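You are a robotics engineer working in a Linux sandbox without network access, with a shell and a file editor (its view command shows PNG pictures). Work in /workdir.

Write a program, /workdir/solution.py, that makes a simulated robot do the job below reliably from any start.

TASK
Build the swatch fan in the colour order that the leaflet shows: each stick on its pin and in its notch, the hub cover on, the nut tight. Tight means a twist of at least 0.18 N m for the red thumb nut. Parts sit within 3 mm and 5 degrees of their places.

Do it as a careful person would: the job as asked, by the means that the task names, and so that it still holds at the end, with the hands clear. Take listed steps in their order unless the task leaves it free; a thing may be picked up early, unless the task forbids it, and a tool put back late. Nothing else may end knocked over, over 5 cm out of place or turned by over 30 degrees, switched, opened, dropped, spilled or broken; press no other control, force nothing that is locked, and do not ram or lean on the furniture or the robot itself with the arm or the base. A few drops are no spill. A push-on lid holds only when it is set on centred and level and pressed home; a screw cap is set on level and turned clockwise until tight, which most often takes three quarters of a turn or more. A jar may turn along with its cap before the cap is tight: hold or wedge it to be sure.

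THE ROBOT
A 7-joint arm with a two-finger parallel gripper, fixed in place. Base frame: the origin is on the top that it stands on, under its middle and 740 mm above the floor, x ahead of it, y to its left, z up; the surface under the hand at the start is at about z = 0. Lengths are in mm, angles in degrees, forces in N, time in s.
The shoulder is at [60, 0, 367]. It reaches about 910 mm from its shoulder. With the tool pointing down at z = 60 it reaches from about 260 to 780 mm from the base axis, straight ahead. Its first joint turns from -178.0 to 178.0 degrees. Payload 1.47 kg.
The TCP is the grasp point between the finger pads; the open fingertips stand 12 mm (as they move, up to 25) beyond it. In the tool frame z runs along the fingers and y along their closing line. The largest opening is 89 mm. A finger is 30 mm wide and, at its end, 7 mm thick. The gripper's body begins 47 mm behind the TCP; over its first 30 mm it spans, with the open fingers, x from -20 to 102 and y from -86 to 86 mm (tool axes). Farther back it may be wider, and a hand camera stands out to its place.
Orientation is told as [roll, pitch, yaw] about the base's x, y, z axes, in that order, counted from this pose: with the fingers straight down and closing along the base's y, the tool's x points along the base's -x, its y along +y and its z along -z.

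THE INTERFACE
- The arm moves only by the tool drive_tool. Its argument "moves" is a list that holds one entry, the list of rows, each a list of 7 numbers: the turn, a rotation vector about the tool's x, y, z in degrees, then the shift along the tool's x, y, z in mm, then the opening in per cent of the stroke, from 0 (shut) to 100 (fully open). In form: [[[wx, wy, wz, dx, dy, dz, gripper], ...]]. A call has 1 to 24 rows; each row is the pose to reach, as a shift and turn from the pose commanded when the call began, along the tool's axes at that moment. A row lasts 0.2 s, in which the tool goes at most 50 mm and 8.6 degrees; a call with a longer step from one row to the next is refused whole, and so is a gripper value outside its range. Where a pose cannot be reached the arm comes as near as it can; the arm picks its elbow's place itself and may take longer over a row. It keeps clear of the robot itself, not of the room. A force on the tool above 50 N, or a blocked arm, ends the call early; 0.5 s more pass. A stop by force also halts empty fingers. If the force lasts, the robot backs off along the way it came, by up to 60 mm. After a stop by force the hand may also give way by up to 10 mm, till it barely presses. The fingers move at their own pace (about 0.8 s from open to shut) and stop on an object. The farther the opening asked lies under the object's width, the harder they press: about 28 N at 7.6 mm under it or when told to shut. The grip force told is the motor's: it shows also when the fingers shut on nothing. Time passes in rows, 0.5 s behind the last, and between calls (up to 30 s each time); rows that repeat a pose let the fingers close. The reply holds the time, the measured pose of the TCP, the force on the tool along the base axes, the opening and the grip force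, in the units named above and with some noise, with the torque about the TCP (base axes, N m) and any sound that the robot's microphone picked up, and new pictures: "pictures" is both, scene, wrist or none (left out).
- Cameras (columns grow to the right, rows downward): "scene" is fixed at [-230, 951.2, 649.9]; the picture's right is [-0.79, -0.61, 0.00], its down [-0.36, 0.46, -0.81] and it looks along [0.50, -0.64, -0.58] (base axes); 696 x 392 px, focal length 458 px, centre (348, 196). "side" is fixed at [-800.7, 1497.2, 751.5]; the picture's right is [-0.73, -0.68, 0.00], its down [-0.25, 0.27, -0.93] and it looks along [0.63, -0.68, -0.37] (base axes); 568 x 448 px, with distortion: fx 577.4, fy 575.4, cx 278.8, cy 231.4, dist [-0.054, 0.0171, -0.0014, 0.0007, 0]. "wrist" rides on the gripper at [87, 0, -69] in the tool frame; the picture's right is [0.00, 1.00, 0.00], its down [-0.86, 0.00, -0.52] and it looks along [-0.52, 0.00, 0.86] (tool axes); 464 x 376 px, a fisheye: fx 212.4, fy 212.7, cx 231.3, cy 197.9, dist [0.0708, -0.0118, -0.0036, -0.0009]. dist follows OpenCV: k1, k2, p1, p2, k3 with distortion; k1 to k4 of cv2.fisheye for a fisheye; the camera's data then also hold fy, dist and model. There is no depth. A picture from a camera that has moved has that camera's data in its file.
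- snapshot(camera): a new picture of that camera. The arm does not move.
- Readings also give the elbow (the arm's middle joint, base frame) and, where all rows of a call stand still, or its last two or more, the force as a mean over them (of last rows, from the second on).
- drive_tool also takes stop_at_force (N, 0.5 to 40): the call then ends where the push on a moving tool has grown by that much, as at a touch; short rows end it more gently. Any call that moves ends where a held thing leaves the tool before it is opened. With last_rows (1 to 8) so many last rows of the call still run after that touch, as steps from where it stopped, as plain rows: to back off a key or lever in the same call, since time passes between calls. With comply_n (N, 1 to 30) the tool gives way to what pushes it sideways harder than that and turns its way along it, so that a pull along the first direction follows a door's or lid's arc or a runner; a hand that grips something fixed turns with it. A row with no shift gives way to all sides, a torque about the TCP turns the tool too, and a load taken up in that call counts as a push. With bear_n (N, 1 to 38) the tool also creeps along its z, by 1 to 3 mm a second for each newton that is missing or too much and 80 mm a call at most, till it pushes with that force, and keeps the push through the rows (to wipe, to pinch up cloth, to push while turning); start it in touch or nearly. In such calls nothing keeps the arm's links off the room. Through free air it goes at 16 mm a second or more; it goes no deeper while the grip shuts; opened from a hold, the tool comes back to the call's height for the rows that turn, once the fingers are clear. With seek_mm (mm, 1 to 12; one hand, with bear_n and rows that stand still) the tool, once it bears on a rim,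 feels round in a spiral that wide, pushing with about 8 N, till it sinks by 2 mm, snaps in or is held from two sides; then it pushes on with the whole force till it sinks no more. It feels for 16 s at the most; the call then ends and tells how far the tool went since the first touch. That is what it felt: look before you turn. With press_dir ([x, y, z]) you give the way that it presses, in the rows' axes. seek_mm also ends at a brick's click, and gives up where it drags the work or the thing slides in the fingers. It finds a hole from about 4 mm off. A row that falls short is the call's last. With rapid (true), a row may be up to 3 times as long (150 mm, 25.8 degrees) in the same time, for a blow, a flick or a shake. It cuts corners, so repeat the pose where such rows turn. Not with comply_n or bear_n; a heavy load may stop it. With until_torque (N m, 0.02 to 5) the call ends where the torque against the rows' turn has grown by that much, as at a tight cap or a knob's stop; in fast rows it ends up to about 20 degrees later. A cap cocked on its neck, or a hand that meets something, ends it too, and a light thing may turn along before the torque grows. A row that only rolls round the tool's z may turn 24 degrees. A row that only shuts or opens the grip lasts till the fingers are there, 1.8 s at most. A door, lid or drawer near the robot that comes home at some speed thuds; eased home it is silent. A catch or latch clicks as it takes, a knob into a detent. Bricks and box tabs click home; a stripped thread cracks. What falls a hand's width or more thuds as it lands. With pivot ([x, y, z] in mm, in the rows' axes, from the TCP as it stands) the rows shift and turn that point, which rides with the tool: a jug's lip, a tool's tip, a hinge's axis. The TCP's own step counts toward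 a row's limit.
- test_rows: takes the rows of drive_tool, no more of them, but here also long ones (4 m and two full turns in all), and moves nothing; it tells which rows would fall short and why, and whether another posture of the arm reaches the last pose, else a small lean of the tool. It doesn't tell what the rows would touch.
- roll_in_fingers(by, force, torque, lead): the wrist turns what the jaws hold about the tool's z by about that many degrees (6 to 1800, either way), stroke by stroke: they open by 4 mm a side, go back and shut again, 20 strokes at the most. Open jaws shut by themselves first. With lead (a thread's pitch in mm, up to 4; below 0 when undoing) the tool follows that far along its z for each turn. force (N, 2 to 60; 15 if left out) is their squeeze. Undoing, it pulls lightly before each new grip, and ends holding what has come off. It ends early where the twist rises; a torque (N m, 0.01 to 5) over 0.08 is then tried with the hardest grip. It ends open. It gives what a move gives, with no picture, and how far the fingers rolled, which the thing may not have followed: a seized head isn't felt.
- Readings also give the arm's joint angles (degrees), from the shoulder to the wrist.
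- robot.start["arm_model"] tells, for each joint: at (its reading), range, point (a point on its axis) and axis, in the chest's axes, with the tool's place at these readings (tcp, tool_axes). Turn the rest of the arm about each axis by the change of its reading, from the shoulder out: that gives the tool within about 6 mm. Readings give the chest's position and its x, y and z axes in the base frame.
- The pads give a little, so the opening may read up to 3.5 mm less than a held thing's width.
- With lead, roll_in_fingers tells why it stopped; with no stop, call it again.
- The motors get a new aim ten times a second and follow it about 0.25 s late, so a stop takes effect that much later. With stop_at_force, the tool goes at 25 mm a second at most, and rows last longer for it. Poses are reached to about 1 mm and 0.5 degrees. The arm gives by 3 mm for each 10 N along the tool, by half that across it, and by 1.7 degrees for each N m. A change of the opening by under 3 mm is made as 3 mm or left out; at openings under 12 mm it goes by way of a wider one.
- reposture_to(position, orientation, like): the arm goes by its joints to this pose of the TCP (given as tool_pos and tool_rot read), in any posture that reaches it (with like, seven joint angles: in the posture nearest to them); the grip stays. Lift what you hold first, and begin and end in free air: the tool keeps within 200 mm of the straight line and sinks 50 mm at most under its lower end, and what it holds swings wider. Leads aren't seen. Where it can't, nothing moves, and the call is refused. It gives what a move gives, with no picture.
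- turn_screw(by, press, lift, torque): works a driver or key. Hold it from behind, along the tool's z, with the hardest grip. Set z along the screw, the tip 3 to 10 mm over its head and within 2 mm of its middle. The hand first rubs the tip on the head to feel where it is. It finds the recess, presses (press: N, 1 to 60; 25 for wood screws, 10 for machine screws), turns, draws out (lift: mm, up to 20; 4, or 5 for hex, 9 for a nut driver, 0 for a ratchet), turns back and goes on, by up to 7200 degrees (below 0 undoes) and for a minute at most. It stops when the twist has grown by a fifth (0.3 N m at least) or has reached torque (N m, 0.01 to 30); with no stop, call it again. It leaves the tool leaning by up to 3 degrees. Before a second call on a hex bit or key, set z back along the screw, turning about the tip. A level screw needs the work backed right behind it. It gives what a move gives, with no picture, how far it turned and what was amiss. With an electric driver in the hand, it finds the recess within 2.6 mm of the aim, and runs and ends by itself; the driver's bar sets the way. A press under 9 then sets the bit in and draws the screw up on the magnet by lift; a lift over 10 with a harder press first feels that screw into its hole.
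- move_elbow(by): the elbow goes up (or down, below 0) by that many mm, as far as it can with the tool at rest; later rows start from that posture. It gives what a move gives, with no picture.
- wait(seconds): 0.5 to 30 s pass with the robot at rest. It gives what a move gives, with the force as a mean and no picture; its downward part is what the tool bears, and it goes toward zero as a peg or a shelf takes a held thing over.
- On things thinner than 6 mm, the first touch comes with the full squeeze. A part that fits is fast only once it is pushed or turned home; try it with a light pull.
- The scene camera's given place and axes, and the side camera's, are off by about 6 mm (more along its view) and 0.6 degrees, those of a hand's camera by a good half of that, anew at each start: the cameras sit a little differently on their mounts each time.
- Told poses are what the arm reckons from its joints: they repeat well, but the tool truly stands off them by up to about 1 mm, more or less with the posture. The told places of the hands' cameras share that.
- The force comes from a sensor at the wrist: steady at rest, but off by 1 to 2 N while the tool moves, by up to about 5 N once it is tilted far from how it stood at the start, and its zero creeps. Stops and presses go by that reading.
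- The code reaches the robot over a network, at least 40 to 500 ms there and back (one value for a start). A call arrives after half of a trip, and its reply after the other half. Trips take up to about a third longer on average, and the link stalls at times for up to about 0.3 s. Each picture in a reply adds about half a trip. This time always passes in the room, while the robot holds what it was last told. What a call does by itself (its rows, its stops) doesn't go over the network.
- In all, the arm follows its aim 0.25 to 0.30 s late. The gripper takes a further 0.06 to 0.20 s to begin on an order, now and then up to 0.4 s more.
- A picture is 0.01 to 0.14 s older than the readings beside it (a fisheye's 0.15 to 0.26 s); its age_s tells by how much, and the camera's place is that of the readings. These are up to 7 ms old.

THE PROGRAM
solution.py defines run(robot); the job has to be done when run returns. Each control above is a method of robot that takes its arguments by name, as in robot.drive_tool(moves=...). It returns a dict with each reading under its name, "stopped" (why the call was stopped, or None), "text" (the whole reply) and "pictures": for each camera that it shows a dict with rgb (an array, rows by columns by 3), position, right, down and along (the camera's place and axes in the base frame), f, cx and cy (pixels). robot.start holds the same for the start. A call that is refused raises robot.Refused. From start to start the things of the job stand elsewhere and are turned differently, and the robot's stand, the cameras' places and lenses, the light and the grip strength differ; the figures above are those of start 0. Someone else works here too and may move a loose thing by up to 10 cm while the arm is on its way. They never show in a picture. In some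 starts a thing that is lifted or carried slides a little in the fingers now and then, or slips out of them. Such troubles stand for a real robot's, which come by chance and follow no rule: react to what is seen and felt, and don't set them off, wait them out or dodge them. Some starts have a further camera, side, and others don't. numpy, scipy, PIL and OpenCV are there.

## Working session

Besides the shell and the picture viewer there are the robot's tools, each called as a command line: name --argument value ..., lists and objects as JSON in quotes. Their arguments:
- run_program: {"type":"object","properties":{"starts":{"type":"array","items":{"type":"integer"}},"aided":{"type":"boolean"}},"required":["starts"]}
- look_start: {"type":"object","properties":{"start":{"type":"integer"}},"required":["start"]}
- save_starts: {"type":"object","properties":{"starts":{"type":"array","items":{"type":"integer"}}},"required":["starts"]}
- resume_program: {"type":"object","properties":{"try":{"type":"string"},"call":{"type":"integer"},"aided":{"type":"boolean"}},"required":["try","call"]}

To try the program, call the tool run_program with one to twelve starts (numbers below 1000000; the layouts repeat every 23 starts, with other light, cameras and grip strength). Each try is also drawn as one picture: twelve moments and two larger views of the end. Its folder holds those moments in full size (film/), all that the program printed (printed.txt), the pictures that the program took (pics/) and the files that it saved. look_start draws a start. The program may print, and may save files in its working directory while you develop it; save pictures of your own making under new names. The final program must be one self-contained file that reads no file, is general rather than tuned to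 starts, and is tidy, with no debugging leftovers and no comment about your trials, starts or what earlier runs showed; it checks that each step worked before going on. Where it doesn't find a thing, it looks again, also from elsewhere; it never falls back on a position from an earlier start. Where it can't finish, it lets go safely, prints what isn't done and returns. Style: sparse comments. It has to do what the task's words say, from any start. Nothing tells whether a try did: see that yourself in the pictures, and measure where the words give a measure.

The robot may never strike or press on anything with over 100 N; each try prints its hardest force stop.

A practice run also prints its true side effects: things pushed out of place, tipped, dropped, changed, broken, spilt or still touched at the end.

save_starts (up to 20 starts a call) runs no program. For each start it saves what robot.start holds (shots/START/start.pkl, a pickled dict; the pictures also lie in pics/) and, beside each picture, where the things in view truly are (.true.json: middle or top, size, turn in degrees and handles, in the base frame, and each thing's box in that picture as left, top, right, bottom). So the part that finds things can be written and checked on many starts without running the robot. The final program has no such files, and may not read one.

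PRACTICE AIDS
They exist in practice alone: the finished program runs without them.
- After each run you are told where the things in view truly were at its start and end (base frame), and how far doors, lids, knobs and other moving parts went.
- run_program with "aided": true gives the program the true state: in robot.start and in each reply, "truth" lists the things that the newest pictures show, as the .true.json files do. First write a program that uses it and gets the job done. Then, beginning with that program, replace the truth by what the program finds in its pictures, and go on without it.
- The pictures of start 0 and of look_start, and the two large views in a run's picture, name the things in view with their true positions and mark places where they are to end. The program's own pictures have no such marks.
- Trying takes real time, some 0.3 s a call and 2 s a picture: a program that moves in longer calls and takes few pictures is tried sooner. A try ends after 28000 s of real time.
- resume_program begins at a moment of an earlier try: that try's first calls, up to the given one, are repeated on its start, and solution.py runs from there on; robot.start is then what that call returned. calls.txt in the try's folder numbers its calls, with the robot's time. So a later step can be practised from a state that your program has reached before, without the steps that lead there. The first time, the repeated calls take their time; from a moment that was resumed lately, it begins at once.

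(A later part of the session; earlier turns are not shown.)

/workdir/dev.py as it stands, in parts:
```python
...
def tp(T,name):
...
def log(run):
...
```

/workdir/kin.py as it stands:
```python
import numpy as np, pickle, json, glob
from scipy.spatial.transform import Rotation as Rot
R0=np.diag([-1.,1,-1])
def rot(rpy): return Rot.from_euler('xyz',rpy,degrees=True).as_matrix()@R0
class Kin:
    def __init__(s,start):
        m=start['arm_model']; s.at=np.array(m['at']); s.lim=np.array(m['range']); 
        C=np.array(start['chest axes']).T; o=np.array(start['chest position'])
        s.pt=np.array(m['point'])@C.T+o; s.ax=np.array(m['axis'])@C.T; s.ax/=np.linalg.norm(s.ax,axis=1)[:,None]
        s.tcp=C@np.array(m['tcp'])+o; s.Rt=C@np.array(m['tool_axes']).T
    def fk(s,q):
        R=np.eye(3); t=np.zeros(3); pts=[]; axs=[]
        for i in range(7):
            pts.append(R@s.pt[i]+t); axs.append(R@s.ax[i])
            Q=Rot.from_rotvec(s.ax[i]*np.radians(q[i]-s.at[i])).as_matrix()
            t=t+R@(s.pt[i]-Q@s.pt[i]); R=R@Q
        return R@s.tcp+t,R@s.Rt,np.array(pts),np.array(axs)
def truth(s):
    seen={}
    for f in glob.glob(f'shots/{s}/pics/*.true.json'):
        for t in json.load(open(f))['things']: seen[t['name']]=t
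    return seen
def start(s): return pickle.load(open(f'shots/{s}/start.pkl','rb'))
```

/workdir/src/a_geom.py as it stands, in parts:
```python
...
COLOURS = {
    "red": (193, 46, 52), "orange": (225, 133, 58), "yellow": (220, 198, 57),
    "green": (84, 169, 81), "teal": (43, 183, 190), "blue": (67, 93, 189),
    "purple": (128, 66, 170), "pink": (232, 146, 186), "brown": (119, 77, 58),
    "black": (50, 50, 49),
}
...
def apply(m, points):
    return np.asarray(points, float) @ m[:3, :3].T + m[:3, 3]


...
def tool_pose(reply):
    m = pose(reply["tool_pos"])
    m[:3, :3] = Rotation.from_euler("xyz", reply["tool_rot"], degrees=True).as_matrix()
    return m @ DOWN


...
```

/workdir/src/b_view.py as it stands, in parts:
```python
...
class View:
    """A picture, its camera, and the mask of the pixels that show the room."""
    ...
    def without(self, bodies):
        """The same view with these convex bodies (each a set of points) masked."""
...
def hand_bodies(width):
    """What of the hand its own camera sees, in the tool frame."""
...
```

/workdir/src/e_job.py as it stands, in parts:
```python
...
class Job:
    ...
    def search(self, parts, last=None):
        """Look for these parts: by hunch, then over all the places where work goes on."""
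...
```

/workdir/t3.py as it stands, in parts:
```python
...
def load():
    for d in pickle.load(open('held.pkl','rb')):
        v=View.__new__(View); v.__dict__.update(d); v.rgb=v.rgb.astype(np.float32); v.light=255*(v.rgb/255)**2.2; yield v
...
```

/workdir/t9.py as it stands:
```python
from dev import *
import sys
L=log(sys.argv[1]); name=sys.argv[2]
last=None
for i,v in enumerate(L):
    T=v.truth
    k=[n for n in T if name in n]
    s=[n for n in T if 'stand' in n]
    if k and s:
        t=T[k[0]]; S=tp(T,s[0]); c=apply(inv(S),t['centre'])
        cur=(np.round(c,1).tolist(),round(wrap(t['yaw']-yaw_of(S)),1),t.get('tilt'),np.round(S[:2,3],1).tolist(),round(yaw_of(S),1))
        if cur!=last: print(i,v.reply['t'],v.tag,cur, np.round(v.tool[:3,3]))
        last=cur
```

```bash
cd /workdir && ls runs | tail -30; python - <<'E'
from dev import *
L=log('022_start8')
print(L[20].truth)
E
```

```text
012_start16
013_start16
014_start16
015_start16
016_start16
017_start16
018_start16
019_start16
020_start0
020_start2
021_start1
021_start10
021_start11
021_start13
021_start3
021_start4
021_start5
021_start7
022_start11
022_start12
022_start14
022_start15
022_start17
022_start18
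022_start19
022_start20
022_start22
022_start6
022_start8
022_start9
{'swatch stand': {'name': 'swatch stand', 'centre': [173.0, 369.0, 27.0], 'size': [250.0, 181.0, 54.0], 'yaw': 11.0, 'tilt': 0, 'foot_top_z': [0.0, 54.0]}, 'blue swatch stick': {'name': 'blue swatch stick', 'centre': [338.0, 673.0, 17.0], 'size': [125.0, 18.0, 6.0], 'yaw': -3.0, 'tilt': 0, 'foot_top_z': [14.0, 20.0]}, 'red swatch stick': {'name': 'red swatch stick', 'centre': [78.0, 332.0, 26.0], 'size': [125.0, 18.0, 6.0], 'yaw': -178.0, 'tilt': 2, 'foot_top_z': [20.0, 31.0]}, 'black swatch stick': {'name': 'black swatch stick', 'centre': [334.0, 605.0, 17.0], 'size': [125.0, 18.0, 6.0], 'yaw': -3.0, 'tilt': 0, 'foot_top_z': [14.0, 20.0]}, 'yellow swatch stick': {'name': 'yellow swatch stick', 'centre': [332.0, 571.0, 17.0], 'size': [125.0, 18.0, 6.0], 'yaw': -3.0, 'tilt': 0, 'foot_top_z': [14.0, 20.0]}, 'pink swatch stick': {'name': 'pink swatch stick', 'centre': [330.0, 537.0, 17.0], 'size': [125.0, 18.0, 6.0], 'yaw': -3.0, 'tilt': 0, 'foot_top_z': [14.0, 20.0]}, 'hub cover': {'name': 'hub cover', 'centre': [216.0, 612.0, 12.0], 'size': [100.0, 95.0, 16.0], 'yaw': -93.0, 'tilt': 0, 'foot_top_z': [4.0, 20.0]}, 'green swatch stick': {'name': 'green swatch stick', 'centre': [315.0, 163.0, 17.0], 'size': [125.0, 18.0, 6.0], 'yaw': 6.0, 'tilt': 0, 'foot_top_z': [14.0, 20.0]}, 'brown swatch stick': {'name': 'brown swatch stick', 'centre': [318.0, 130.0, 17.0], 'size': [125.0, 18.0, 6.0], 'yaw': 6.0, 'tilt': 0, 'foot_top_z': [14.0, 20.0]}, 'orange swatch stick': {'name': 'orange swatch stick', 'centre': [167.0, 339.0, 89.0], 'size': [125.0, 18.0, 6.0], 'yaw': 164.0, 'tilt': 3, 'foot_top_z': [83.0, 95.0]}, 'purple swatch stick': {'name': 'purple swatch stick', 'centre': [325.0, 62.0, 17.0], 'size': [125.0, 18.0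, 6.0], 'yaw': 6.0, 'tilt': 0, 'foot_top_z': [14.0, 20.0]}, 'teal swatch stick': {'name': 'teal swatch stick', 'centre': [328.0, 28.0, 17.0], 'size': [125.0, 18.0, 6.0], 'yaw': 6.0, 'tilt': 0, 'foot_top_z': [14.0, 20.0]}, 'red thumb nut': {'name': 'red thumb nut', 'centre': [218.0, 129.0, 11.0], 'size': [26.0, 26.0, 14.0], 'yaw': -24.0, 'tilt': 0, 'foot_top_z': [4.0, 18.0]}, 'grey swatch tray': {'name': 'grey swatch tray', 'centre': [278.0, 91.0, 9.0], 'size': [200.0, 260.0, 17.0], 'yaw': -84.0, 'tilt': 0, 'foot_top_z': [0.0, 17.0]}, 'white swatch tray': {'name': 'white swatch tray', 'centre': [291.0, 607.0, 9.0], 'size': [200.0, 260.0, 17.0], 'yaw': -93.0, 'tilt': 0, 'foot_top_z': [0.0, 17.0]}, 'swatch fan leaflet': {'name': 'swatch fan leaflet', 'centre': [561.0, 175.0, 133.0], 'size': [420.0, 193.0, 265.0], 'yaw': -84.0, 'tilt': 0, 'foot_top_z': [0.0, 265.0]}}
```

```bash
cd /workdir && python t9.py 022_start8 "red swatch" | head -60; echo; python t9.py 022_start11 "red swatch" | head -60
```

```text
0 4.0 look_from ([210.5, 268.6, 17.0], -14.0, 0, [180.6, 335.1], 11.0) [173. 340. 320.]
15 99.0 size_up ([-14.5, 1.7, 91.0], 171.0, 1, [180.6, 335.1], 11.0) [180. 335. 108.]
16 101.7 size_up ([-102.1, 17.7, 39.0], 170.0, 1, [180.6, 335.1], 11.0) [ 91. 334.  56.]
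17 108.5 confirm ([-100.3, 16.3, 26.0], 171.0, 2, [179.6, 335.1], 11.0) [ 91. 333.  74.]
22 144.1 confirm ([-100.5, 15.3, 26.0], 167.0, 3, [179.6, 335.1], 11.0) [ 95. 359.  73.]
71 458.7 confirm ([-100.5, 15.3, 25.0], 163.0, 0, [179.6, 335.1], 11.0) [179. 335.  86.]
83 524.4 size_up ([-13.6, 0.8, 91.0], 174.0, 1, [179.3, 335.5], 14.0) [180. 336. 107.]
84 527.4 size_up ([-98.2, 12.6, 36.0], 178.0, 1, [179.3, 335.5], 14.0) [ 94. 327.  52.]
85 529.5 size_up ([-98.7, 10.7, 39.0], 177.0, 2, [179.3, 335.5], 14.0) [ 94. 325.  56.]
86 536.5 size_up ([-12.3, 1.5, 91.0], 176.0, 1, [179.3, 335.5], 14.0) [180. 336. 108.]
87 539.5 size_up ([-98.9, 9.7, 37.0], 176.0, 1, [179.3, 335.5], 14.0) [ 94. 324.  54.]
88 546.9 size_up ([-11.4, 1.3, 90.0], 175.0, 3, [179.3, 335.5], 14.0) [180. 336. 107.]
89 550.0 size_up ([-98.5, 11.6, 36.0], 175.0, 3, [179.3, 335.5], 14.0) [ 93. 325.  53.]
90 556.8 size_up ([-12.3, 1.5, 90.0], 174.0, 4, [179.3, 335.5], 14.0) [179. 336. 107.]
91 559.5 size_up ([-99.9, 14.1, 37.0], 172.0, 1, [179.3, 335.5], 14.0) [ 92. 327.  53.]
92 566.9 confirm ([-99.4, 16.0, 25.0], 171.0, 0, [179.3, 335.5], 14.0) [ 89. 327.  71.]

0 7.5 look_from ([-300.7, 21.0, 17.0], 92.0, 0, [400.2, -284.5], 178.0) [ 412. -278.  320.]
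15 115.4 size_up ([-12.9, 2.0, 90.0], 172.0, 2, [400.2, -284.5], 178.0) [ 399. -284.  108.]
16 119.1 size_up ([-99.3, 13.0, 36.0], 173.0, 2, [400.2, -284.5], 178.0) [ 486. -298.   54.]
17 127.8 confirm ([-99.4, 15.0, 26.0], 172.0, 2, [400.2, -284.5], 178.0) [ 486. -300.   75.]
23 175.0 confirm ([-99.3, 14.0, 25.0], 165.0, 0, [400.2, -284.5], 178.0) [ 477. -327.   72.]
63 481.4 confirm ([-100.3, 14.0, 25.0], 165.0, 0, [400.2, -284.5], 178.0) [ 313. -296.   70.]
70 529.9 size_up ([-16.2, 1.0, 91.0], 173.0, 1, [398.8, -285.5], -178.0) [ 400. -285.  108.]
71 533.7 size_up ([-98.8, 11.9, 35.0], 177.0, 1, [398.8, -285.5], -178.0) [ 483. -293.   52.]
72 536.8 size_up ([-97.8, 11.9, 39.0], 175.0, 2, [398.8, -285.5], -178.0) [ 483. -294.   56.]
73 546.5 size_up ([-13.2, 0.9, 90.0], 175.0, 4, [398.8, -285.5], -178.0) [ 398. -285.  108.]
74 550.4 size_up ([-98.8, 11.9, 34.0], 174.0, 3, [398.8, -285.5], -178.0) [ 484. -293.   52.]
75 559.4 confirm ([-99.7, 15.0, 25.0], 172.0, 0, [398.8, -285.5], -178.0) [ 484. -294.   72.]
95 691.3 confirm ([-99.7, 15.0, 25.0], 172.0, 0, [397.8, -284.5], -178.0) [ 402. -288.  107.]
```

```bash
cd /workdir && awk '$1>80 && $1<150' runs/022_start8/trace.txt | cut -c1-170; echo; awk '$1>95 && $1<130' runs/022_start11/trace.txt | cut -c1-170
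```

```text
  80.2 c29 p12 spot red stick [278.2, 642.5, 13.7, -0.4, 0.2, -2.9]
  80.2 c29 p12 spot yellow stick [274.6, 574.7, 13.6, -0.0, -0.3, -3.1]
  80.2 c29 p12 spot blue stick [280.1, 676.5, 13.7, 0.3, 0.1, -3.1]
  80.2 c29 p12 spot pink stick [272.9, 540.7, 12.5, 0.1, -0.6, -3.2]
  80.2 c29 p12 spot black stick [276.2, 608.6, 13.7, -0.1, 0.2, -3.0]
  80.2 c29 p12 spot hub cover [215.7, 611.6, 4.2, 0.1, 0.1, 0.0]
  80.2 c29 p12 spot thumb nut [218.8, 129.5, 8.1, -0.1, 0.2, 0.0]
  80.2 c29 p12 survey ===== survey
  82.9 c30 p12 travel [378.0, 637.0, 92.0] lean 0 [62, 71, 4, 45, -4, 65, -112]
  84.0 c31 p13 spot red stick [278.4, 642.5, 13.0, -0.0, -0.3, -3.2]
  86.6 c33 p14 fit pick 0.97 [0.2, -0.1, 0.2, -0.2, -0.0, 0.0]
  91.0 c35 p14 grip 0 -> 10.8 G=24.9 F=[-0.4, 0.1, -0.3]
  93.6 c37 p14 pick red stick held [-42.7, 0.3, -20.6, -0.1, -0.4, -0.3]
  97.9 c38 p14 travel [180.0, 335.0, 108.0] lean 1 [74, 8, -3, 153, -1, 20, 69]
  99.0 c39 p15 fit size_up 0.85 [-0.8, -0.2, -1.9, 0.1, -1.1, 0.4]
  99.0 c39 p15 spot_stand [179.7, 334.9, -0.2, -0.0, -0.1, 10.5] 0.87
 101.7 c41 p16 fit size_up 0.83 [0.1, 0.3, 0.1, 0.0, 0.1, -0.0]
 101.7 c41 p16 spot_stand [179.2, 334.7, -0.5, -0.0, 0.1, 10.6] 1.00
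 104.6 c43 p16 lower 0.1 F=[-0.3, 0.0, -0.3]
 106.0 c44 p16 grip 17.0 -> 16.7 G=0.1 F=[0.0, -0.3, -0.3]
 108.5 c46 p17 spot_stand [179.4, 334.8, -0.2, -0.0, -0.0, 10.5] 1.00
 108.5 c46 p17 fit sits 0.96 [0.8, -0.0, 1.5, -0.2, 1.6, 0.1]
 108.5 c46 p17 sits red stick True
 110.8 c48 p17 install ===== red stick
 116.6 c49 p17 travel [364.0, 100.0, 92.0] lean 0 [18, 6, 0, 160, -1, 14, -164]
 117.6 c50 p18 spot orange stick [264.8, 90.2, 13.2, 0.1, -0.4, 5.6]
 120.3 c52 p19 fit pick 0.99 [0.0, 0.0, -0.1, 0.1, -0.2, 0.0]
 124.6 c54 p19 grip 0 -> 10.8 G=24.8 F=[0.0, -0.1, -0.4]
 127.3 c56 p19 pick orange stick held [-42.9, 0.0, -22.0, 0.8, -2.8, 0.0]
 133.1 c57 p19 travel [180.0, 335.0, 107.0] lean 3 [69, 8, 1, 153, -9, 19, 96]
 134.1 c58 p20 fit size_up 0.88 [-0.8, 0.3, -0.6, -0.1, 1.2, -0.1]
 134.1 c58 p20 spot_stand [179.6, 334.7, 0.1, 0.0, -0.1, 10.6] 0.92
 136.9 c60 p21 fit size_up 0.97 [1.1, -0.0, 1.1, -0.0, 0.9, -0.0]
 136.9 c60 p21 spot_stand [179.1, 335.1, -0.2, 0.0, 0.1, 10.5] 1.00
 140.2 c62 p21 lower -0.4 F=[-0.1, 0.0, 0.1]
 141.6 c63 p21 grip 17.0 -> 16.7 G=0.1 F=[-0.1, -0.2, -0.5]
 144.1 c65 p22 spot_stand [179.2, 334.9, -0.3, -0.0, 0.0, 10.5] 0.99
 144.1 c65 p22 fit sits 0.94 [0.0, -0.3, -0.2, -0.4, -0.1, 0.0]
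 144.1 c65 p22 sits orange stick True
 146.5 c67 p22 install ===== orange stick

  95.3 c29 p13 spot red stick [699.9, -259.3, 13.3, -0.1, -0.4, -89.9]
  99.0 c31 p14 fit pick 0.97 [0.2, 0.2, 0.1, -0.0, -0.0, 0.0]
 104.2 c33 p14 grip 0 -> 10.9 G=27.9 F=[0.1, 0.0, -0.2]
 107.6 c35 p14 pick red stick held [-43.0, 0.3, -19.9, 0.1, -0.5, -0.4]
 114.0 c36 p14 travel [399.0, -284.0, 108.0] lean 1 [-37, 19, -3, 134, 1, 27, 149]
 115.4 c37 p15 fit size_up 0.89 [0.5, 0.1, -0.5, -0.4, 0.1, -0.8]
 115.4 c37 p15 spot_stand [400.1, -284.0, 0.0, 0.1, -0.0, 178.7] 0.85
 119.1 c39 p16 fit size_up 0.83 [-0.0, -0.4, -0.3, -0.2, -0.2, 0.1]
 119.1 c39 p16 spot_stand [399.9, -284.9, -0.3, -0.3, 0.1, 178.8] 1.00
 122.7 c41 p16 lower 2.6 F=[0.1, -0.7, 0.3]
 124.5 c42 p16 grip 17.0 -> 16.8 G=0.0 F=[0.0, 0.1, 0.0]
 127.8 c44 p17 spot_stand [400.2, -284.6, -0.1, -0.0, -0.0, 178.7] 0.98
 127.8 c44 p17 fit sits 1.00 [-0.7, -0.1, 3.1, 0.1, 2.3, 0.5]
 127.8 c44 p17 sits red stick False
 129.4 c45 p17 travel [506.0, -303.0, 79.0] lean 0 [-34, 36, 0, 112, 0, 32, 156]
```

```bash
cd /workdir && cat > t10.py <<'E'
from dev import *
import sys,re
# per stick: truth error of held estimate at last size_up, lower value, truth after confirm
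for run in sys.argv[1:]:
    L=log(run); tr=open(f'runs/{run}/trace.txt').read().split('\n')
    print(run)
    order=list(COLOURS)
    for i,l in enumerate(tr):
        m=re.match(r'\s*([\d.]+) c\d+ p(\d+) lower (\S+) F=(.*)',l)
        if not m: continue
        p=int(m[2]); v=L[p]
        nm=[re.search(r'pick (\w+) \w+ held',x)[1] for x in tr[:i] if re.search(r'pick (\w+) \w+ held',x)][-1]
        if nm not in order: continue
        T=v.truth; S=tp(T,'swatch stand'); t=T.get(nm+' swatch stick')
        su=[x for x in tr[:i] if 'fit size_up' in x][-2:]
        after=L[p+1].truth.get(nm+' swatch stick') if p+1<len(L) else None
        print('  ',m[1],nm,'lower',m[3],m[4],'tilt',t and t['tilt'],'| after',L[p+1].tag,after and (after['centre'][2],after['tilt']),[x.split('size_up')[1] for x in su][-1:])
E
python t10.py 022_start8 022_start11 022_start6 022_start15 022_start17
```

```text
022_start8
   104.6 red lower 0.1 [-0.3, 0.0, -0.3] tilt 1 | after confirm (26.0, 2) [' 0.83 [0.1, 0.3, 0.1, 0.0, 0.1, -0.0]']
   140.2 orange lower -0.4 [-0.1, 0.0, 0.1] tilt 1 | after confirm (25.0, 0) [' 0.97 [1.1, -0.0, 1.1, -0.0, 0.9, -0.0]']
   173.9 yellow lower -0.0 [-0.4, -0.5, 0.3] tilt 1 | after confirm (25.0, 0) [' 1.00 [0.2, -0.1, 0.1, 0.0, -0.3, -0.1]']
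   210.2 green lower -0.4 [0.0, -0.3, -0.1] tilt 1 | after confirm (25.0, 0) [' 1.00 [1.1, 0.1, 1.2, -0.0, 1.0, -0.1]']
   242.0 teal lower -0.2 [0.1, -0.1, 0.2] tilt 1 | after confirm (25.0, 0) [' 1.00 [-0.1, 0.3, 0.3, -0.0, 0.1, -0.0]']
   277.6 blue lower -0.3 [-0.1, -0.4, 0.3] tilt 2 | after confirm (25.0, 0) [' 1.00 [0.1, -0.3, 0.1, 0.2, 0.0, 0.1]']
   316.9 purple lower -0.3 [0.2, -0.3, -0.1] tilt 0 | after confirm (25.0, 0) [' 1.00 [-0.1, -0.2, 0.2, 0.0, 0.0, 0.0]']
   349.1 pink lower 0.4 [0.1, -0.3, 0.2] tilt 0 | after confirm (25.0, 0) [' 1.00 [0.4, -0.0, 0.3, 0.2, -0.6, 0.5]']
   376.5 brown lower -0.3 [0.1, -0.3, -0.2] tilt 1 | after confirm (25.0, 0) [' 0.95 [-0.7, 0.1, 1.0, -0.0, 0.3, 0.1]']
   404.7 black lower -0.4 [0.2, -0.2, 0.2] tilt 1 | after confirm (25.0, 0) [' 0.89 [0.0, 0.2, -0.2, -0.0, -0.1, 0.0]']
   531.9 red lower 6.0 [0.1, 0.1, -0.2] tilt 2 | after size_up (91.0, 1) [' 0.61 [-4.4, 0.0, 5.3, 0.2, 2.7, 0.4]']
   541.9 red lower 8.9 [0.1, -0.1, -0.5] tilt 1 | after size_up (90.0, 3) [' 0.60 [-2.7, -0.0, 2.6, 0.0, -0.0, 0.1]']
   552.0 red lower 8.2 [-0.3, -0.1, 0.9] tilt 3 | after size_up (90.0, 4) [' 0.60 [-4.3, -0.1, 3.7, 0.2, -0.8, 0.8]']
   562.8 red lower -0.2 [0.2, -0.6, 0.4] tilt 1 | after confirm (25.0, 0) [' 0.85 [-0.0, 0.2, 0.3, 0.1, -0.0, 0.4]']
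022_start11
   122.7 red lower 2.6 [0.1, -0.7, 0.3] tilt 2 | after confirm (26.0, 2) [' 0.83 [-0.0, -0.4, -0.3, -0.2, -0.2, 0.1]']
   169.9 orange lower -0.5 [0.2, 0.1, 0.2] tilt 1 | after confirm (25.0, 0) [' 1.00 [-0.1, 0.1, -0.0, -0.0, 0.0, 0.0]']
   210.2 yellow lower -0.2 [0.1, -0.1, 0.1] tilt 0 | after confirm (25.0, 0) [' 1.00 [0.1, 0.3, 0.4, -0.1, 0.1, -0.0]']
   246.5 green lower -0.7 [0.1, -0.1, 0.8] tilt 1 | after confirm (25.0, 0) [' 1.00 [0.2, 0.1, 0.0, -0.0, -0.1, -0.1]']
   294.9 teal lower 1.9 [0.0, 0.0, 0.2] tilt 3 | after confirm (26.0, 3) [' 1.00 [-0.1, 0.5, -0.0, 0.0, 0.2, -0.2]']
   332.5 blue lower -0.7 [0.2, 0.0, 0.6] tilt 2 | after confirm (25.0, 0) [' 1.00 [-3.0, 0.2, 3.5, 0.1, -0.1, 0.1]']
   367.9 purple lower 2.2 [-0.5, 0.3, 0.1] tilt 1 | after confirm (26.0, 2) [' 1.00 [-0.1, -0.3, -0.1, -0.0, -1.1, 0.2]']
   403.0 pink lower 2.3 [-0.1, 0.3, 0.3] tilt 1 | after confirm (25.0, 0) [' 1.00 [0.2, 0.2, 0.2, -0.0, 0.0, -0.0]']
   439.8 brown lower -0.3 [-0.1, 0.0, 0.6] tilt 1 | after confirm (25.0, 0) [' 1.00 [-0.5, 0.1, -0.2, -0.1, 0.0, 0.1]']
   476.4 black lower 0.1 [-0.4, 0.6, 0.6] tilt 1 | after confirm (25.0, 0) [' 1.00 [-0.6, 0.2, 0.4, -0.1, -0.1, 0.1]']
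   540.1 red lower 9.4 [0.1, 0.7, 0.6] tilt 2 | after size_up (90.0, 4) [' 0.56 [-4.1, -0.0, 4.8, 0.2, 0.0, 0.2]']
   554.4 red lower 1.1 [0.2, 0.0, 0.4] tilt 3 | after confirm (25.0, 0) [' 0.88 [-0.6, -0.2, 1.1, 0.9, 2.4, 2.2]']
022_start6
   110.7 red lower -0.2 [-0.5, -0.3, -0.2] tilt 0 | after confirm (25.0, 0) [' 1.00 [-0.0, -0.1, 0.4, 0.0, 0.2, 0.2]']
   147.3 orange lower -0.2 [0.1, -0.1, -0.8] tilt 1 | after confirm (25.0, 0) [' 1.00 [-0.2, 0.1, 0.6, 0.1, 0.1, -0.2]']
   178.5 yellow lower 0.2 [0.2, -0.1, -0.2] tilt 1 | after confirm (25.0, 0) [' 1.00 [-0.5, -0.2, 0.5, 0.1, 0.0, 0.0]']
   210.3 green lower 0.3 [0.5, -0.5, 0.0] tilt 1 | after confirm (25.0, 0) [' 0.97 [-0.3, 0.2, 0.3, 0.1, 0.1, -0.0]']
   250.6 teal lower 0.2 [0.7, -0.8, -0.4] tilt 0 | after confirm (25.0, 0) [' 1.00 [0.1, 0.3, -0.1, 0.1, -0.0, 0.1]']
   282.9 blue lower 0.3 [0.5, -0.8, -0.1] tilt 1 | after confirm (25.0, 0) [' 1.00 [0.0, -0.1, -0.5, -0.1, -0.2, -0.1]']
   315.2 purple lower -0.2 [-0.1, -0.5, -0.3] tilt 0 | after confirm (25.0, 0) [' 1.00 [0.3, 0.0, 0.3, -0.1, -0.0, -0.1]']
   346.0 pink lower 0.4 [0.1, -0.3, -0.3] tilt 1 | after confirm (25.0, 0) [' 1.00 [-0.4, 0.0, 0.3, 0.2, 0.3, 0.3]']
   377.7 brown lower 2.4 [-0.5, -0.6, -0.9] tilt 1 | after confirm (25.0, 0) [' 1.00 [0.1, 0.1, 0.1, -0.0, 0.1, -0.1]']
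   409.2 black lower 2.5 [-0.1, -0.9, -1.1] tilt 1 | after confirm (25.0, 0) [' 1.00 [-0.3, -0.0, 0.2, -0.0, 0.1, -0.0]']
022_start15
   104.3 red lower 0.6 [-0.2, -0.1, 0.3] tilt 1 | after confirm (25.0, 0) [' 1.00 [0.1, 0.1, 0.3, -0.0, 0.3, 0.0]']
   137.4 orange lower 0.8 [-0.1, 0.2, 0.1] tilt 1 | after confirm (25.0, 0) [' 0.95 [-0.0, 0.2, -0.2, 0.1, -0.0, 0.1]']
   165.6 yellow lower 0.1 [-0.1, 0.0, 0.1] tilt 0 | after confirm (25.0, 0) [' 1.00 [0.3, 0.3, -0.0, -0.0, 0.0, -0.1]']
   194.0 green lower 0.4 [-0.1, -0.3, 0.3] tilt 1 | after confirm (25.0, 0) [' 0.90 [-0.3, 0.2, 0.7, 0.0, 0.3, -0.0]']
   224.0 teal lower 0.2 [0.1, 0.0, 0.6] tilt 0 | after confirm (25.0, 0) [' 0.97 [0.1, 0.7, -0.0, 0.1, 0.1, -0.1]']
   253.8 blue lower 0.6 [0.4, -0.6, 0.2] tilt 0 | after confirm (25.0, 0) [' 1.00 [-0.1, 0.1, 0.0, -0.1, -0.1, -0.0]']
   281.8 purple lower -0.4 [0.0, -0.7, 0.8] tilt 1 | after confirm (25.0, 0) [' 0.94 [0.2, -0.1, 0.3, -0.1, 0.0, -0.0]']
   309.4 pink lower 2.9 [0.0, 0.0, -0.8] tilt 1 | after confirm (25.0, 0) [' 0.94 [-0.4, -0.1, 0.2, 0.0, 0.0, 0.1]']
   337.7 brown lower 4.8 [-0.5, -0.2, -0.8] tilt 0 | after size_up (91.0, 1) [' 0.88 [0.2, 0.0, -0.3, -0.2, -0.8, -0.7]']
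   347.9 brown lower 4.1 [-0.2, -0.1, -0.6] tilt 0 | after size_up (91.0, 0) [' 1.00 [0.2, -0.0, 0.2, 0.0, 0.0, 0.1]']
   359.2 brown lower 5.0 [-0.5, 0.0, -0.9] tilt 0 | after size_up (91.0, 1) [' 0.90 [0.2, 0.0, -0.2, -0.3, -0.6, -0.8]']
   369.6 brown lower 0.9 [-0.3, -0.4, -0.5] tilt 1 | after confirm (25.0, 0) [' 1.00 [0.1, -0.2, 0.2, -0.1, 0.0, 0.1]']
   399.0 black lower 0.6 [0.3, -0.7, 0.9] tilt 1 | after confirm (25.0, 0) [' 1.00 [0.2, -0.1, 0.1, -0.1, -0.2, -0.2]']
022_start17
   100.3 red lower -0.6 [0.7, -0.6, 0.1] tilt 0 | after confirm (25.0, 0) [' 1.00 [0.1, 0.1, -0.5, -0.0, -0.2, -0.0]']
   129.4 orange lower -0.0 [-0.3, -0.2, 0.7] tilt 0 | after confirm (25.0, 0) [' 0.92 [-0.3, 0.3, -0.7, -0.0, -0.4, -0.1]']
   156.9 yellow lower -0.1 [0.1, -0.1, 0.4] tilt 1 | after confirm (25.0, 0) [' 0.97 [-0.2, 0.1, 0.0, 0.1, 0.2, 0.0]']
   184.9 green lower 1.6 [0.1, -0.2, -0.1] tilt 1 | after confirm (25.0, 0) [' 0.97 [0.1, -0.2, -0.1, -0.1, -0.1, 0.0]']
   215.3 teal lower 0.2 [0.1, -0.3, 0.2] tilt 1 | after confirm (25.0, 0) [' 1.00 [-0.4, -0.1, 0.2, 0.1, 0.1, 0.0]']
   245.1 blue lower -0.2 [0.1, -0.5, 0.4] tilt 0 | after confirm (25.0, 0) [' 1.00 [0.1, 0.1, 0.1, 0.1, 0.0, -0.1]']
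   276.2 purple lower 0.6 [0.0, -0.3, -0.1] tilt 0 | after confirm (25.0, 0) [' 1.00 [-0.2, 0.3, -0.0, 0.0, -0.0, -0.0]']
   305.3 pink lower 3.4 [0.1, -0.4, 0.2] tilt 1 | after size_up (89.0, 1) [' 1.00 [0.4, 0.4, 0.2, 0.2, 0.2, 0.1]']
   315.5 pink lower 3.3 [0.6, -0.6, 0.8] tilt 1 | after size_up (90.0, 1) [' 1.00 [-0.4, -0.2, -0.1, 0.1, 0.0, 0.2]']
   325.9 pink lower -0.4 [0.3, 0.1, 0.5] tilt 1 | after confirm (25.0, 0) [' 1.00 [-0.2, -0.2, -0.0, -0.1, 0.0, 0.0]']
   357.9 brown lower -0.0 [0.2, -0.5, 0.2] tilt 1 | after confirm (25.0, 0) [' 1.00 [-0.2, -0.2, 0.1, 0.0, 0.0, -0.0]']
   389.2 black lower -0.2 [0.4, -0.4, 0.1] tilt 1 | after confirm (25.0, 0) [' 1.00 [-0.1, 0.0, 0.1, 0.0, -0.0, 0.1]']
```

```bash
cd /workdir && cat > t11.py <<'E'
from dev import *
import sys,re
rows=[]
for d in sorted(glob.glob('runs/02[012]_start*')):
    run=d[5:]; L=log(run); tr=open(d+'/trace.txt').read().split('\n'); low=None
    for i,l in enumerate(tr):
        m=re.match(r'\s*([\d.]+) c\d+ p(\d+) lower (\S+)',l)
        if m: low=float(m[3])
        m=re.match(r'\s*([\d.]+) c\d+ p(\d+) sits (\w+) stick (\w+)',l)
        if not m or 'fit sits' not in tr[i-1]: continue
        v=L[int(m[2])]
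        if v.tag!='confirm': continue
        t=v.truth.get(m[3]+' swatch stick'); f=re.search(r'fit sits (\S+) (\[.*\])',tr[i-1])
        rows.append((run,m[1],m[3],low,t['centre'][2],t['tilt'],float(f[1]),eval(f[2]),m[4]))
good=np.array([r[7] for r in rows if r[5]==0]); print(len(good),good.mean(0),good.std(0),good.min(0),good.max(0))
for r in rows:
    if r[5]>0 or abs(r[7][2])>1.1 or abs(r[7][4])>1 or r[3]>1.3: print(*r)
E
python t11.py
```

```text
Traceback (most recent call last):
  File "/workdir/t11.py", line 5, in <module>
    run=d[5:]; L=log(run); tr=open(d+'/trace.txt').read().split('\n'); low=None
                 ~~~^^^^^
  File "/workdir/dev.py", line 59, in log
    with open(d+'/log.pkl','rb') as f:
         ~~~~^^^^^^^^^^^^^^^^^^^
FileNotFoundError: [Errno 2] No such file or directory: '/workdir/runs/022_start14/log.pkl'
```

```bash
cd /workdir && sed -i "s/    run=d\[5:\]; L=log(run)/    if not os.path.exists(d+'\/log.pkl'): continue\n    run=d[5:]; L=log(run)/" t11.py && python t11.py
```

```text
bash:  5291 Killed                     python t11.py
```

```bash
cd /workdir && free -g | head -2 && nproc && cat >> dev.py <<'E'
def rawlog(run):
    d=glob.glob(f"/workdir/runs/{run}"+("" if "_" in run else "_*"))[0]
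    if not os.path.exists(d+'/log.pkl'): return
    with open(d+'/log.pkl','rb') as f:
        while True:
            try: yield pickle.load(f)
            except EOFError: return
class Lazy:
    def __init__(s,e):
        s.tag,s.reply,s.mount,s.stand,s.held=e; s.tool=tool_pose(s.reply); s.width=s.reply['width']
        s.truth={t['name']:t for t in s.reply.get('truth') or []}
    def view(s):
        v=View(s.reply['pictures']['wrist']); v.pose=v.told@s.mount
        v=v.without([apply(s.tool,b) for b in hand_bodies(s.width)]); v.tool=s.tool; return v
def lazy(run): return [Lazy(e) for e in rawlog(run)]
E
sed -i 's/L=log(run)/L=lazy(run)/' t11.py t10.py; sed -i 's/L=log(/L=lazy(/' t9.py; timeout 500 python t11.py
```

```text
               total        used        free      shared  buff/cache   available
Mem:               3           0           3           0           0           3
2
211 [-0.1  -0.02  0.09 -0.04 -0.1  -0.01] [0.41 0.24 0.85 0.26 0.32 0.24] [-1.4 -0.6 -2.2 -0.8 -1.  -0.8] [0.9 0.5 3.5 0.9 1.2 0.7]
020_start0 307.2 blue 1.0 25.0 0 1.0 [-0.1, -0.0, 1.3, -0.0, 0.3, -0.0] True
020_start0 339.9 purple 2.8 25.0 0 1.0 [-0.6, -0.2, 1.6, 0.1, 0.5, -0.1] True
020_start0 401.4 brown 1.9 25.0 0 0.95 [-0.3, -0.1, -0.3, 0.2, -0.4, -0.3] True
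020_start0 433.5 black 2.8 25.0 0 0.96 [-1.0, -0.2, 1.6, 0.2, 0.4, -0.2] True
020_start2 136.2 orange 0.2 25.0 0 1.0 [-0.4, 0.3, 1.3, -0.3, 0.3, 0.3] True
020_start2 168.6 yellow 0.7 25.0 0 0.98 [-0.7, 0.1, 1.9, -0.3, 0.4, -0.4] True
020_start2 229.4 teal 0.5 25.0 0 1.0 [-0.4, 0.2, 1.2, -0.4, 0.3, 0.3] True
020_start2 374.6 black -0.0 25.0 0 0.94 [-0.7, -0.1, 1.2, -0.5, 0.2, -0.3] True
021_start1 154.5 orange 0.0 25.0 0 0.9 [-0.4, 0.3, 1.3, -0.1, 0.5, 0.1] True
021_start1 378.7 pink 2.5 25.0 0 1.0 [-0.1, 0.3, -0.3, -0.2, -0.1, -0.3] True
021_start1 456.6 black 0.7 25.0 0 1.0 [-1.0, 0.2, 1.3, -0.3, 0.1, -0.1] True
021_start10 106.1 red -0.2 25.0 0 0.93 [0.4, 0.3, -1.3, -0.0, -0.5, 0.0] True
021_start10 160.7 yellow 0.2 25.0 0 0.92 [-0.8, 0.2, 1.4, -0.1, 0.4, -0.4] True
021_start10 188.3 green 2.1 25.0 0 0.97 [-0.1, -0.2, -0.4, 0.1, -0.2, 0.2] True
021_start10 279.3 purple 0.2 25.0 0 0.98 [-0.7, 0.3, 1.4, 0.1, 0.2, 0.1] True
021_start13 376.7 brown 1.9 25.0 0 0.94 [-0.2, 0.3, -0.4, -0.2, -0.2, -0.3] True
021_start13 406.5 black 1.2 25.0 0 0.96 [0.7, 0.3, -1.6, -0.1, -0.7, -0.8] True
021_start3 159.4 orange -0.1 25.0 0 0.99 [-0.4, 0.2, 1.6, -0.2, 0.5, 0.2] True
021_start3 193.4 yellow 2.6 25.0 0 1.0 [-0.6, -0.2, 0.6, 0.3, -0.1, -0.1] True
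021_start3 304.2 blue 0.7 25.0 0 1.0 [-0.5, -0.3, 1.4, 0.4, 0.3, -0.2] True
021_start3 342.6 purple 2.8 25.0 0 1.0 [-0.6, 0.2, 0.6, 0.1, 0.1, -0.2] True
021_start3 380.2 pink 2.2 25.0 0 1.0 [-0.8, -0.3, 1.3, 0.4, 0.3, -0.1] True
021_start3 458.5 black 0.2 25.0 0 1.0 [-0.6, -0.1, 1.4, -0.0, 0.3, -0.1] True
021_start4 300.1 blue 5.9 25.0 0 1.0 [-1.1, -0.6, 3.5, 0.9, 1.2, 0.1] False
021_start5 143.4 red 0.5 25.0 0 0.96 [-0.7, -0.4, 1.5, 0.1, 0.5, -0.1] True
021_start5 181.1 orange -0.3 25.0 0 1.0 [-1.4, 0.1, 2.2, -0.2, 0.7, -0.1] True
021_start5 269.8 green -0.3 25.0 0 0.92 [-1.1, 0.1, 1.5, 0.2, 0.6, -0.2] True
021_start5 370.7 blue 6.0 26.0 3 1.0 [1.5, -0.5, 5.5, 0.3, 3.4, 0.3] False
021_start7 202.2 green 1.9 25.0 0 0.95 [-0.1, -0.2, -1.1, 0.2, -0.5, 0.3] True
021_start7 315.6 purple 0.8 25.0 0 1.0 [-0.6, 0.4, 1.7, -0.0, 0.5, -0.2] True
022_start11 127.8 red 2.6 26.0 2 1.0 [-0.7, -0.1, 3.1, 0.1, 2.3, 0.5] False
022_start11 251.5 green -0.7 25.0 0 0.92 [0.1, -0.1, -1.3, -0.3, -0.5, -0.3] True
022_start11 299.8 teal 1.9 26.0 3 0.95 [-0.2, 0.1, 1.5, -0.5, 1.8, 0.1] True
022_start11 372.9 purple 2.2 26.0 2 0.91 [0.3, 0.3, 1.6, -0.2, 1.9, 0.2] True
022_start11 408.0 pink 2.3 25.0 0 0.97 [0.4, 0.1, -1.3, 0.0, -0.7, 0.3] True
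022_start11 481.4 black 0.1 25.0 0 0.94 [0.4, 0.0, -1.6, -0.2, -0.6, -0.1] True
022_start12 158.0 orange 0.2 25.0 0 1.0 [0.1, -0.0, -1.2, -0.5, -0.6, 0.4] True
022_start12 260.8 teal -0.2 25.0 0 0.99 [0.3, 0.1, -1.3, -0.5, -0.6, 0.2] True
022_start12 295.5 blue 2.1 25.0 0 1.0 [-0.1, 0.0, 0.7, -0.1, 0.1, 0.3] True
022_start12 330.7 purple 2.4 25.0 0 0.98 [-0.5, 0.1, 0.4, 0.2, 0.1, 0.2] True
022_start15 198.1 green 0.4 25.0 0 0.93 [0.7, -0.1, -1.4, -0.3, -0.5, 0.1] True
022_start15 285.6 purple -0.4 25.0 0 1.0 [0.1, 0.3, -2.2, 0.3, -1.0, 0.1] True
022_start15 313.3 pink 2.9 25.0 0 1.0 [0.4, -0.2, -1.4, 0.1, -0.6, 0.1] True
022_start17 188.8 green 1.6 25.0 0 0.95 [-0.0, 0.1, -0.5, -0.1, -0.2, 0.3] True
022_start18 189.3 yellow 0.5 25.0 0 1.0 [0.8, 0.2, -1.2, 0.0, -0.6, -0.2] True
022_start18 254.4 teal 0.4 25.0 0 0.94 [0.8, -0.0, -1.3, 0.1, -0.5, 0.0] True
022_start18 288.5 blue 1.7 26.0 2 0.96 [-0.4, -0.1, 2.7, -0.0, 2.2, 0.3] False
022_start18 984.7 brown 6.2 26.0 3 0.95 [-1.4, 0.6, 2.7, -0.4, 2.3, -0.2] False
022_start18 1090.6 brown 2.5 26.0 2 0.9 [-0.2, -0.0, 2.1, -0.6, 1.6, 0.2] True
022_start18 1250.7 blue 0.8 25.0 0 0.92 [-0.5, -0.1, 1.5, 0.2, 0.4, 0.1] True
022_start19 138.1 orange 2.7 25.0 0 0.96 [-0.4, 0.1, -0.1, -0.2, -0.2, -0.0] True
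022_start19 172.2 yellow 2.1 25.0 0 0.94 [-0.0, -0.1, -1.0, -0.1, -0.6, -0.5] True
022_start19 353.2 pink 1.9 25.0 0 1.0 [0.0, 0.2, -0.6, -0.5, -0.4, -0.5] True
022_start19 582.4 blue 1.9 25.0 0 1.0 [0.5, 0.2, -0.5, 0.4, -0.3, -0.7] True
022_start20 208.4 green -0.1 25.0 0 0.94 [0.6, 0.2, -1.4, -0.3, -0.6, -0.0] True
022_start20 367.3 brown 2.8 26.0 3 1.0 [-1.5, 0.7, 3.3, -0.1, 2.6, -0.1] False
022_start20 713.3 blue 2.5 25.0 0 0.89 [-0.8, -0.1, 1.8, -0.2, 0.5, -0.1] True
022_start20 947.3 blue 0.3 25.0 0 0.91 [-0.0, 0.2, 1.6, -0.1, 0.4, -0.1] True
022_start20 1244.9 teal 2.5 25.0 0 0.94 [-0.4, 0.1, 0.2, -0.3, -0.1, 0.2] True
022_start20 3238.2 blue 2.1 25.0 0 0.88 [-0.7, 0.2, 1.7, -0.3, 0.5, 0.2] True
022_start22 168.0 orange 2.3 25.0 0 0.98 [-0.2, -0.0, 1.2, -0.4, 0.0, -0.4] True
022_start22 347.6 purple 1.8 25.0 0 0.95 [-0.6, 0.1, 1.1, -0.0, 0.5, 0.2] True
022_start22 374.8 pink 1.6 25.0 0 0.95 [-0.2, -0.0, 0.1, 0.6, -0.0, 0.1] True
022_start22 403.7 brown 2.4 25.0 0 1.0 [-0.5, -0.2, 0.7, -0.7, 0.2, 0.2] True
022_start6 115.4 red -0.2 25.0 0 1.0 [-0.4, -0.5, 1.4, 0.0, 0.3, -0.1] True
022_start6 319.7 purple -0.2 25.0 0 0.95 [0.3, 0.2, -1.5, -0.2, -0.6, 0.0] True
022_start6 382.0 brown 2.4 25.0 0 0.97 [-0.3, 0.3, 0.4, -0.2, -0.2, 0.0] True
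022_start6 413.5 black 2.5 25.0 0 0.94 [-0.1, 0.2, -0.5, -0.2, -0.3, 0.1] True
022_start8 108.5 red 0.1 26.0 2 0.96 [0.8, -0.0, 1.5, -0.2, 1.6, 0.1] True
022_start8 214.4 green -0.4 25.0 0 0.98 [0.5, -0.1, -1.2, -0.0, -0.5, -0.0] True
022_start9 148.7 orange 1.8 26.0 2 0.92 [1.1, -0.2, 1.2, 0.1, 1.6, -0.2] True
022_start9 357.5 pink 1.7 26.0 2 0.98 [-0.3, -0.1, 2.6, 0.1, 1.8, -0.2] False
```

```bash
cd /workdir && grep -nE '!!|STOP|False|=====|SHORT' runs/022_start18/trace.txt | cut -c1-200 | head -60; python t9.py 022_start18 "brown swatch" | head -30
```

```text
35:  84.7 c28 p12 survey ===== survey
51: 122.1 c47 p17 install ===== red stick
67: 159.8 c66 p22 install ===== orange stick
83: 192.4 c85 p27 install ===== yellow stick
99: 223.6 c104 p32 install ===== green stick
115: 257.3 c124 p37 install ===== teal stick
130: 288.5 c141 p42 sits blue stick False
135: 292.5 c144 p43 install ===== blue stick
151: 326.5 c163 p48 install ===== purple stick
167: 358.6 c182 p53 install ===== pink stick
190: 402.6 c202 p63 !! pick Trouble the brown stick did not stay where it was seen [353.8, 128.2, 169.9, -0.2, 0.0, -2.8] [23.7, -10.9, -0.1, 158.6, -0.4, 32.4, -153.3] []
204: 409.4 c204 p64 sits blue stick False
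212: 415.7 c206 p65 sits blue stick False
216: 423.7 c208 p66 sits blue stick False
243: 461.9 c226 p75 !! pick Trouble the brown stick did not stay where it was seen [353.4, 128.2, 170.0, 0.1, 0.2, -2.4] [22.8, -10.9, 0.8, 158.6, 0.6, 32.5, -154.5] []
257: 468.8 c228 p76 sits blue stick False
265: 475.0 c230 p77 sits blue stick False
269: 483.0 c232 p78 sits blue stick False
296: 521.2 c250 p87 !! pick Trouble the brown stick did not stay where it was seen [354.0, 127.4, 170.3, -0.1, 0.1, -2.6] [21.7, -11.0, 1.8, 158.5, 0.6, 32.6, -154.4] []
310: 528.1 c252 p88 sits blue stick False
318: 534.4 c254 p89 sits blue stick False
322: 542.4 c256 p90 sits blue stick False
349: 580.9 c274 p99 !! pick Trouble the brown stick did not stay where it was seen [354.1, 127.8, 170.1, 0.2, 0.1, -2.7] [22.2, -11.0, 1.3, 158.6, 0.9, 32.4, -154.6] []
363: 587.8 c276 p100 sits blue stick False
371: 594.0 c278 p101 sits blue stick False
375: 602.1 c280 p102 sits blue stick False
402: 640.9 c298 p111 !! pick Trouble the brown stick did not stay where it was seen [354.2, 127.5, 169.6, -0.0, -0.0, -2.4] [20.4, -10.9, 3.3, 158.6, 1.2, 32.3, -155.0] []
416: 647.8 c300 p112 sits blue stick False
424: 654.0 c302 p113 sits blue stick False
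428: 662.0 c304 p114 sits blue stick False
455: 700.6 c322 p123 !! pick Trouble the brown stick did not stay where it was seen [354.2, 127.7, 169.9, 0.2, 0.1, -2.1] [20.3, -11.0, 3.4, 158.6, 1.5, 32.3, -155.6] []
469: 707.5 c324 p124 sits blue stick False
477: 713.8 c326 p125 sits blue stick False
481: 721.8 c328 p126 sits blue stick False
508: 761.5 c346 p135 !! pick Trouble the brown stick did not stay where it was seen [353.7, 128.0, 170.3, -0.1, 0.2, -2.7] [21.1, -11.0, 2.6, 158.5, 0.9, 32.6, -154.4] []
522: 768.5 c348 p136 sits blue stick False
530: 774.8 c350 p137 sits blue stick False
534: 782.8 c352 p138 sits blue stick False
561: 823.6 c370 p147 !! pick Trouble the brown stick did not stay where it was seen [354.1, 128.3, 169.4, -0.1, 0.0, -2.5] [22.6, -10.8, 1.0, 158.6, 0.2, 32.2, -154.1] []
575: 830.6 c372 p148 sits blue stick False
583: 836.8 c374 p149 sits blue stick False
587: 844.9 c376 p150 sits blue stick False
614: 885.9 c394 p159 !! pick Trouble the brown stick did not stay where it was seen [353.6, 128.1, 170.1, 0.2, 0.1, -2.5] [20.2, -11.1, 3.5, 158.6, 1.6, 32.4, -155.2] []
628: 892.9 c396 p160 sits blue stick False
636: 899.1 c398 p161 sits blue stick False
640: 907.2 c400 p162 sits blue stick False
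681: 956.9 c424 p171 !! install Trouble the brown stick would not go down [239.7, 271.3, 48.5, 0.1, 0.4, -57.1] [54.6, 18.1, 1.5, 156.7, -0.3, 5.2, -66.6] []
688: 967.1 c431 p173 move SHORT [2.1, 0.5, -1.5, 0.2, 0.1, -0.0] [56.0, 18.0, 1.0, 157.0, 4.0, 5.0, -71.0]
689: 967.1 c431 p173 !! lower Trouble the hand was held up on its way [240.9, 271.4, 50.6, 0.3, 0.6, -57.0] [56.0, 17.6, 0.9, 156.8, 4.5, 5.4, -70.7] [[214.3, 311.3, 21.8, 85.9, 158.1, -0.3]]
690: 968.5 c432 p173 move SHORT [-3.3, -1.2, 2.3, 0.1, -0.3, 0.1] [57.0, 13.0, -0.0, 158.0, 4.0, 9.0, -70.0]
701: 984.7 c442 p176 sits brown stick False
706: 988.8 c445 p177 install ===== brown stick
722:1022.2 c464 p182 install ===== black stick
736:1026.6 c466 p183 sits blue stick False
742:1026.6 c466 p183 sits brown stick False
748:1032.9 c468 p184 sits blue stick False
752:1041.0 c470 p185 sits blue stick False
760:1050.6 c474 p187 sits brown stick False
764:1054.5 c476 p188 sits brown stick False
768:1059.9 c478 p189 sits brown stick False
0 5.2 look_from ([235.1, 128.4, 17.0], 82.0, 0, [189.7, 349.4], -84.0) [202. 363. 320.]
48 323.3 confirm ([236.1, 128.3, 17.0], 82.0, 0, [189.7, 350.4], -84.0) [271. 319.  71.]
170 950.6 size_up ([7.7, 2.5, 92.0], 26.0, 3, [189.7, 350.4], -84.0) [190. 349. 107.]
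171 954.1 size_up ([88.6, 45.3, 39.0], 27.0, 1, [189.7, 350.4], -84.0) [240. 272.  54.]
172 962.5 size_up ([4.7, 2.8, 92.0], 27.0, 1, [189.7, 349.4], -84.0) [190. 350. 108.]
173 965.8 size_up ([88.5, 44.3, 38.0], 27.0, 1, [189.7, 349.4], -84.0) [240. 271.  53.]
174 974.1 size_up ([4.7, 2.8, 92.0], 27.0, 1, [189.7, 348.4], -84.0) [190. 349. 108.]
175 977.4 size_up ([88.6, 45.3, 38.0], 27.0, 1, [189.7, 348.4], -84.0) [241. 270.  54.]
176 984.7 confirm ([88.6, 45.3, 26.0], 27.0, 3, [190.7, 346.4], -84.0) [242. 268.  77.]
182 1019.3 confirm ([88.7, 46.3, 26.0], 24.0, 3, [190.7, 346.4], -84.0) [213. 262.  71.]
192 1079.4 size_up ([13.2, 7.0, 90.0], 30.0, 1, [190.7, 346.4], -84.0) [191. 345. 108.]
193 1082.7 size_up ([89.6, 45.2, 37.0], 27.0, 0, [190.7, 346.4], -84.0) [237. 273.  55.]
194 1090.6 confirm ([89.7, 46.2, 26.0], 28.0, 2, [190.7, 346.4], -84.0) [239. 275.  76.]
203 1155.4 confirm ([89.7, 46.2, 25.0], 27.0, 0, [190.7, 346.4], -84.0) [191. 345.  89.]
214 1239.1 size_up ([89.8, 47.2, 25.0], 28.0, 0, [190.7, 346.4], -84.0) [191. 345. 108.]
231 1342.0 confirm ([89.7, 46.2, 25.0], 28.0, 0, [190.7, 346.4], -84.0) [193. 352. 109.]
```

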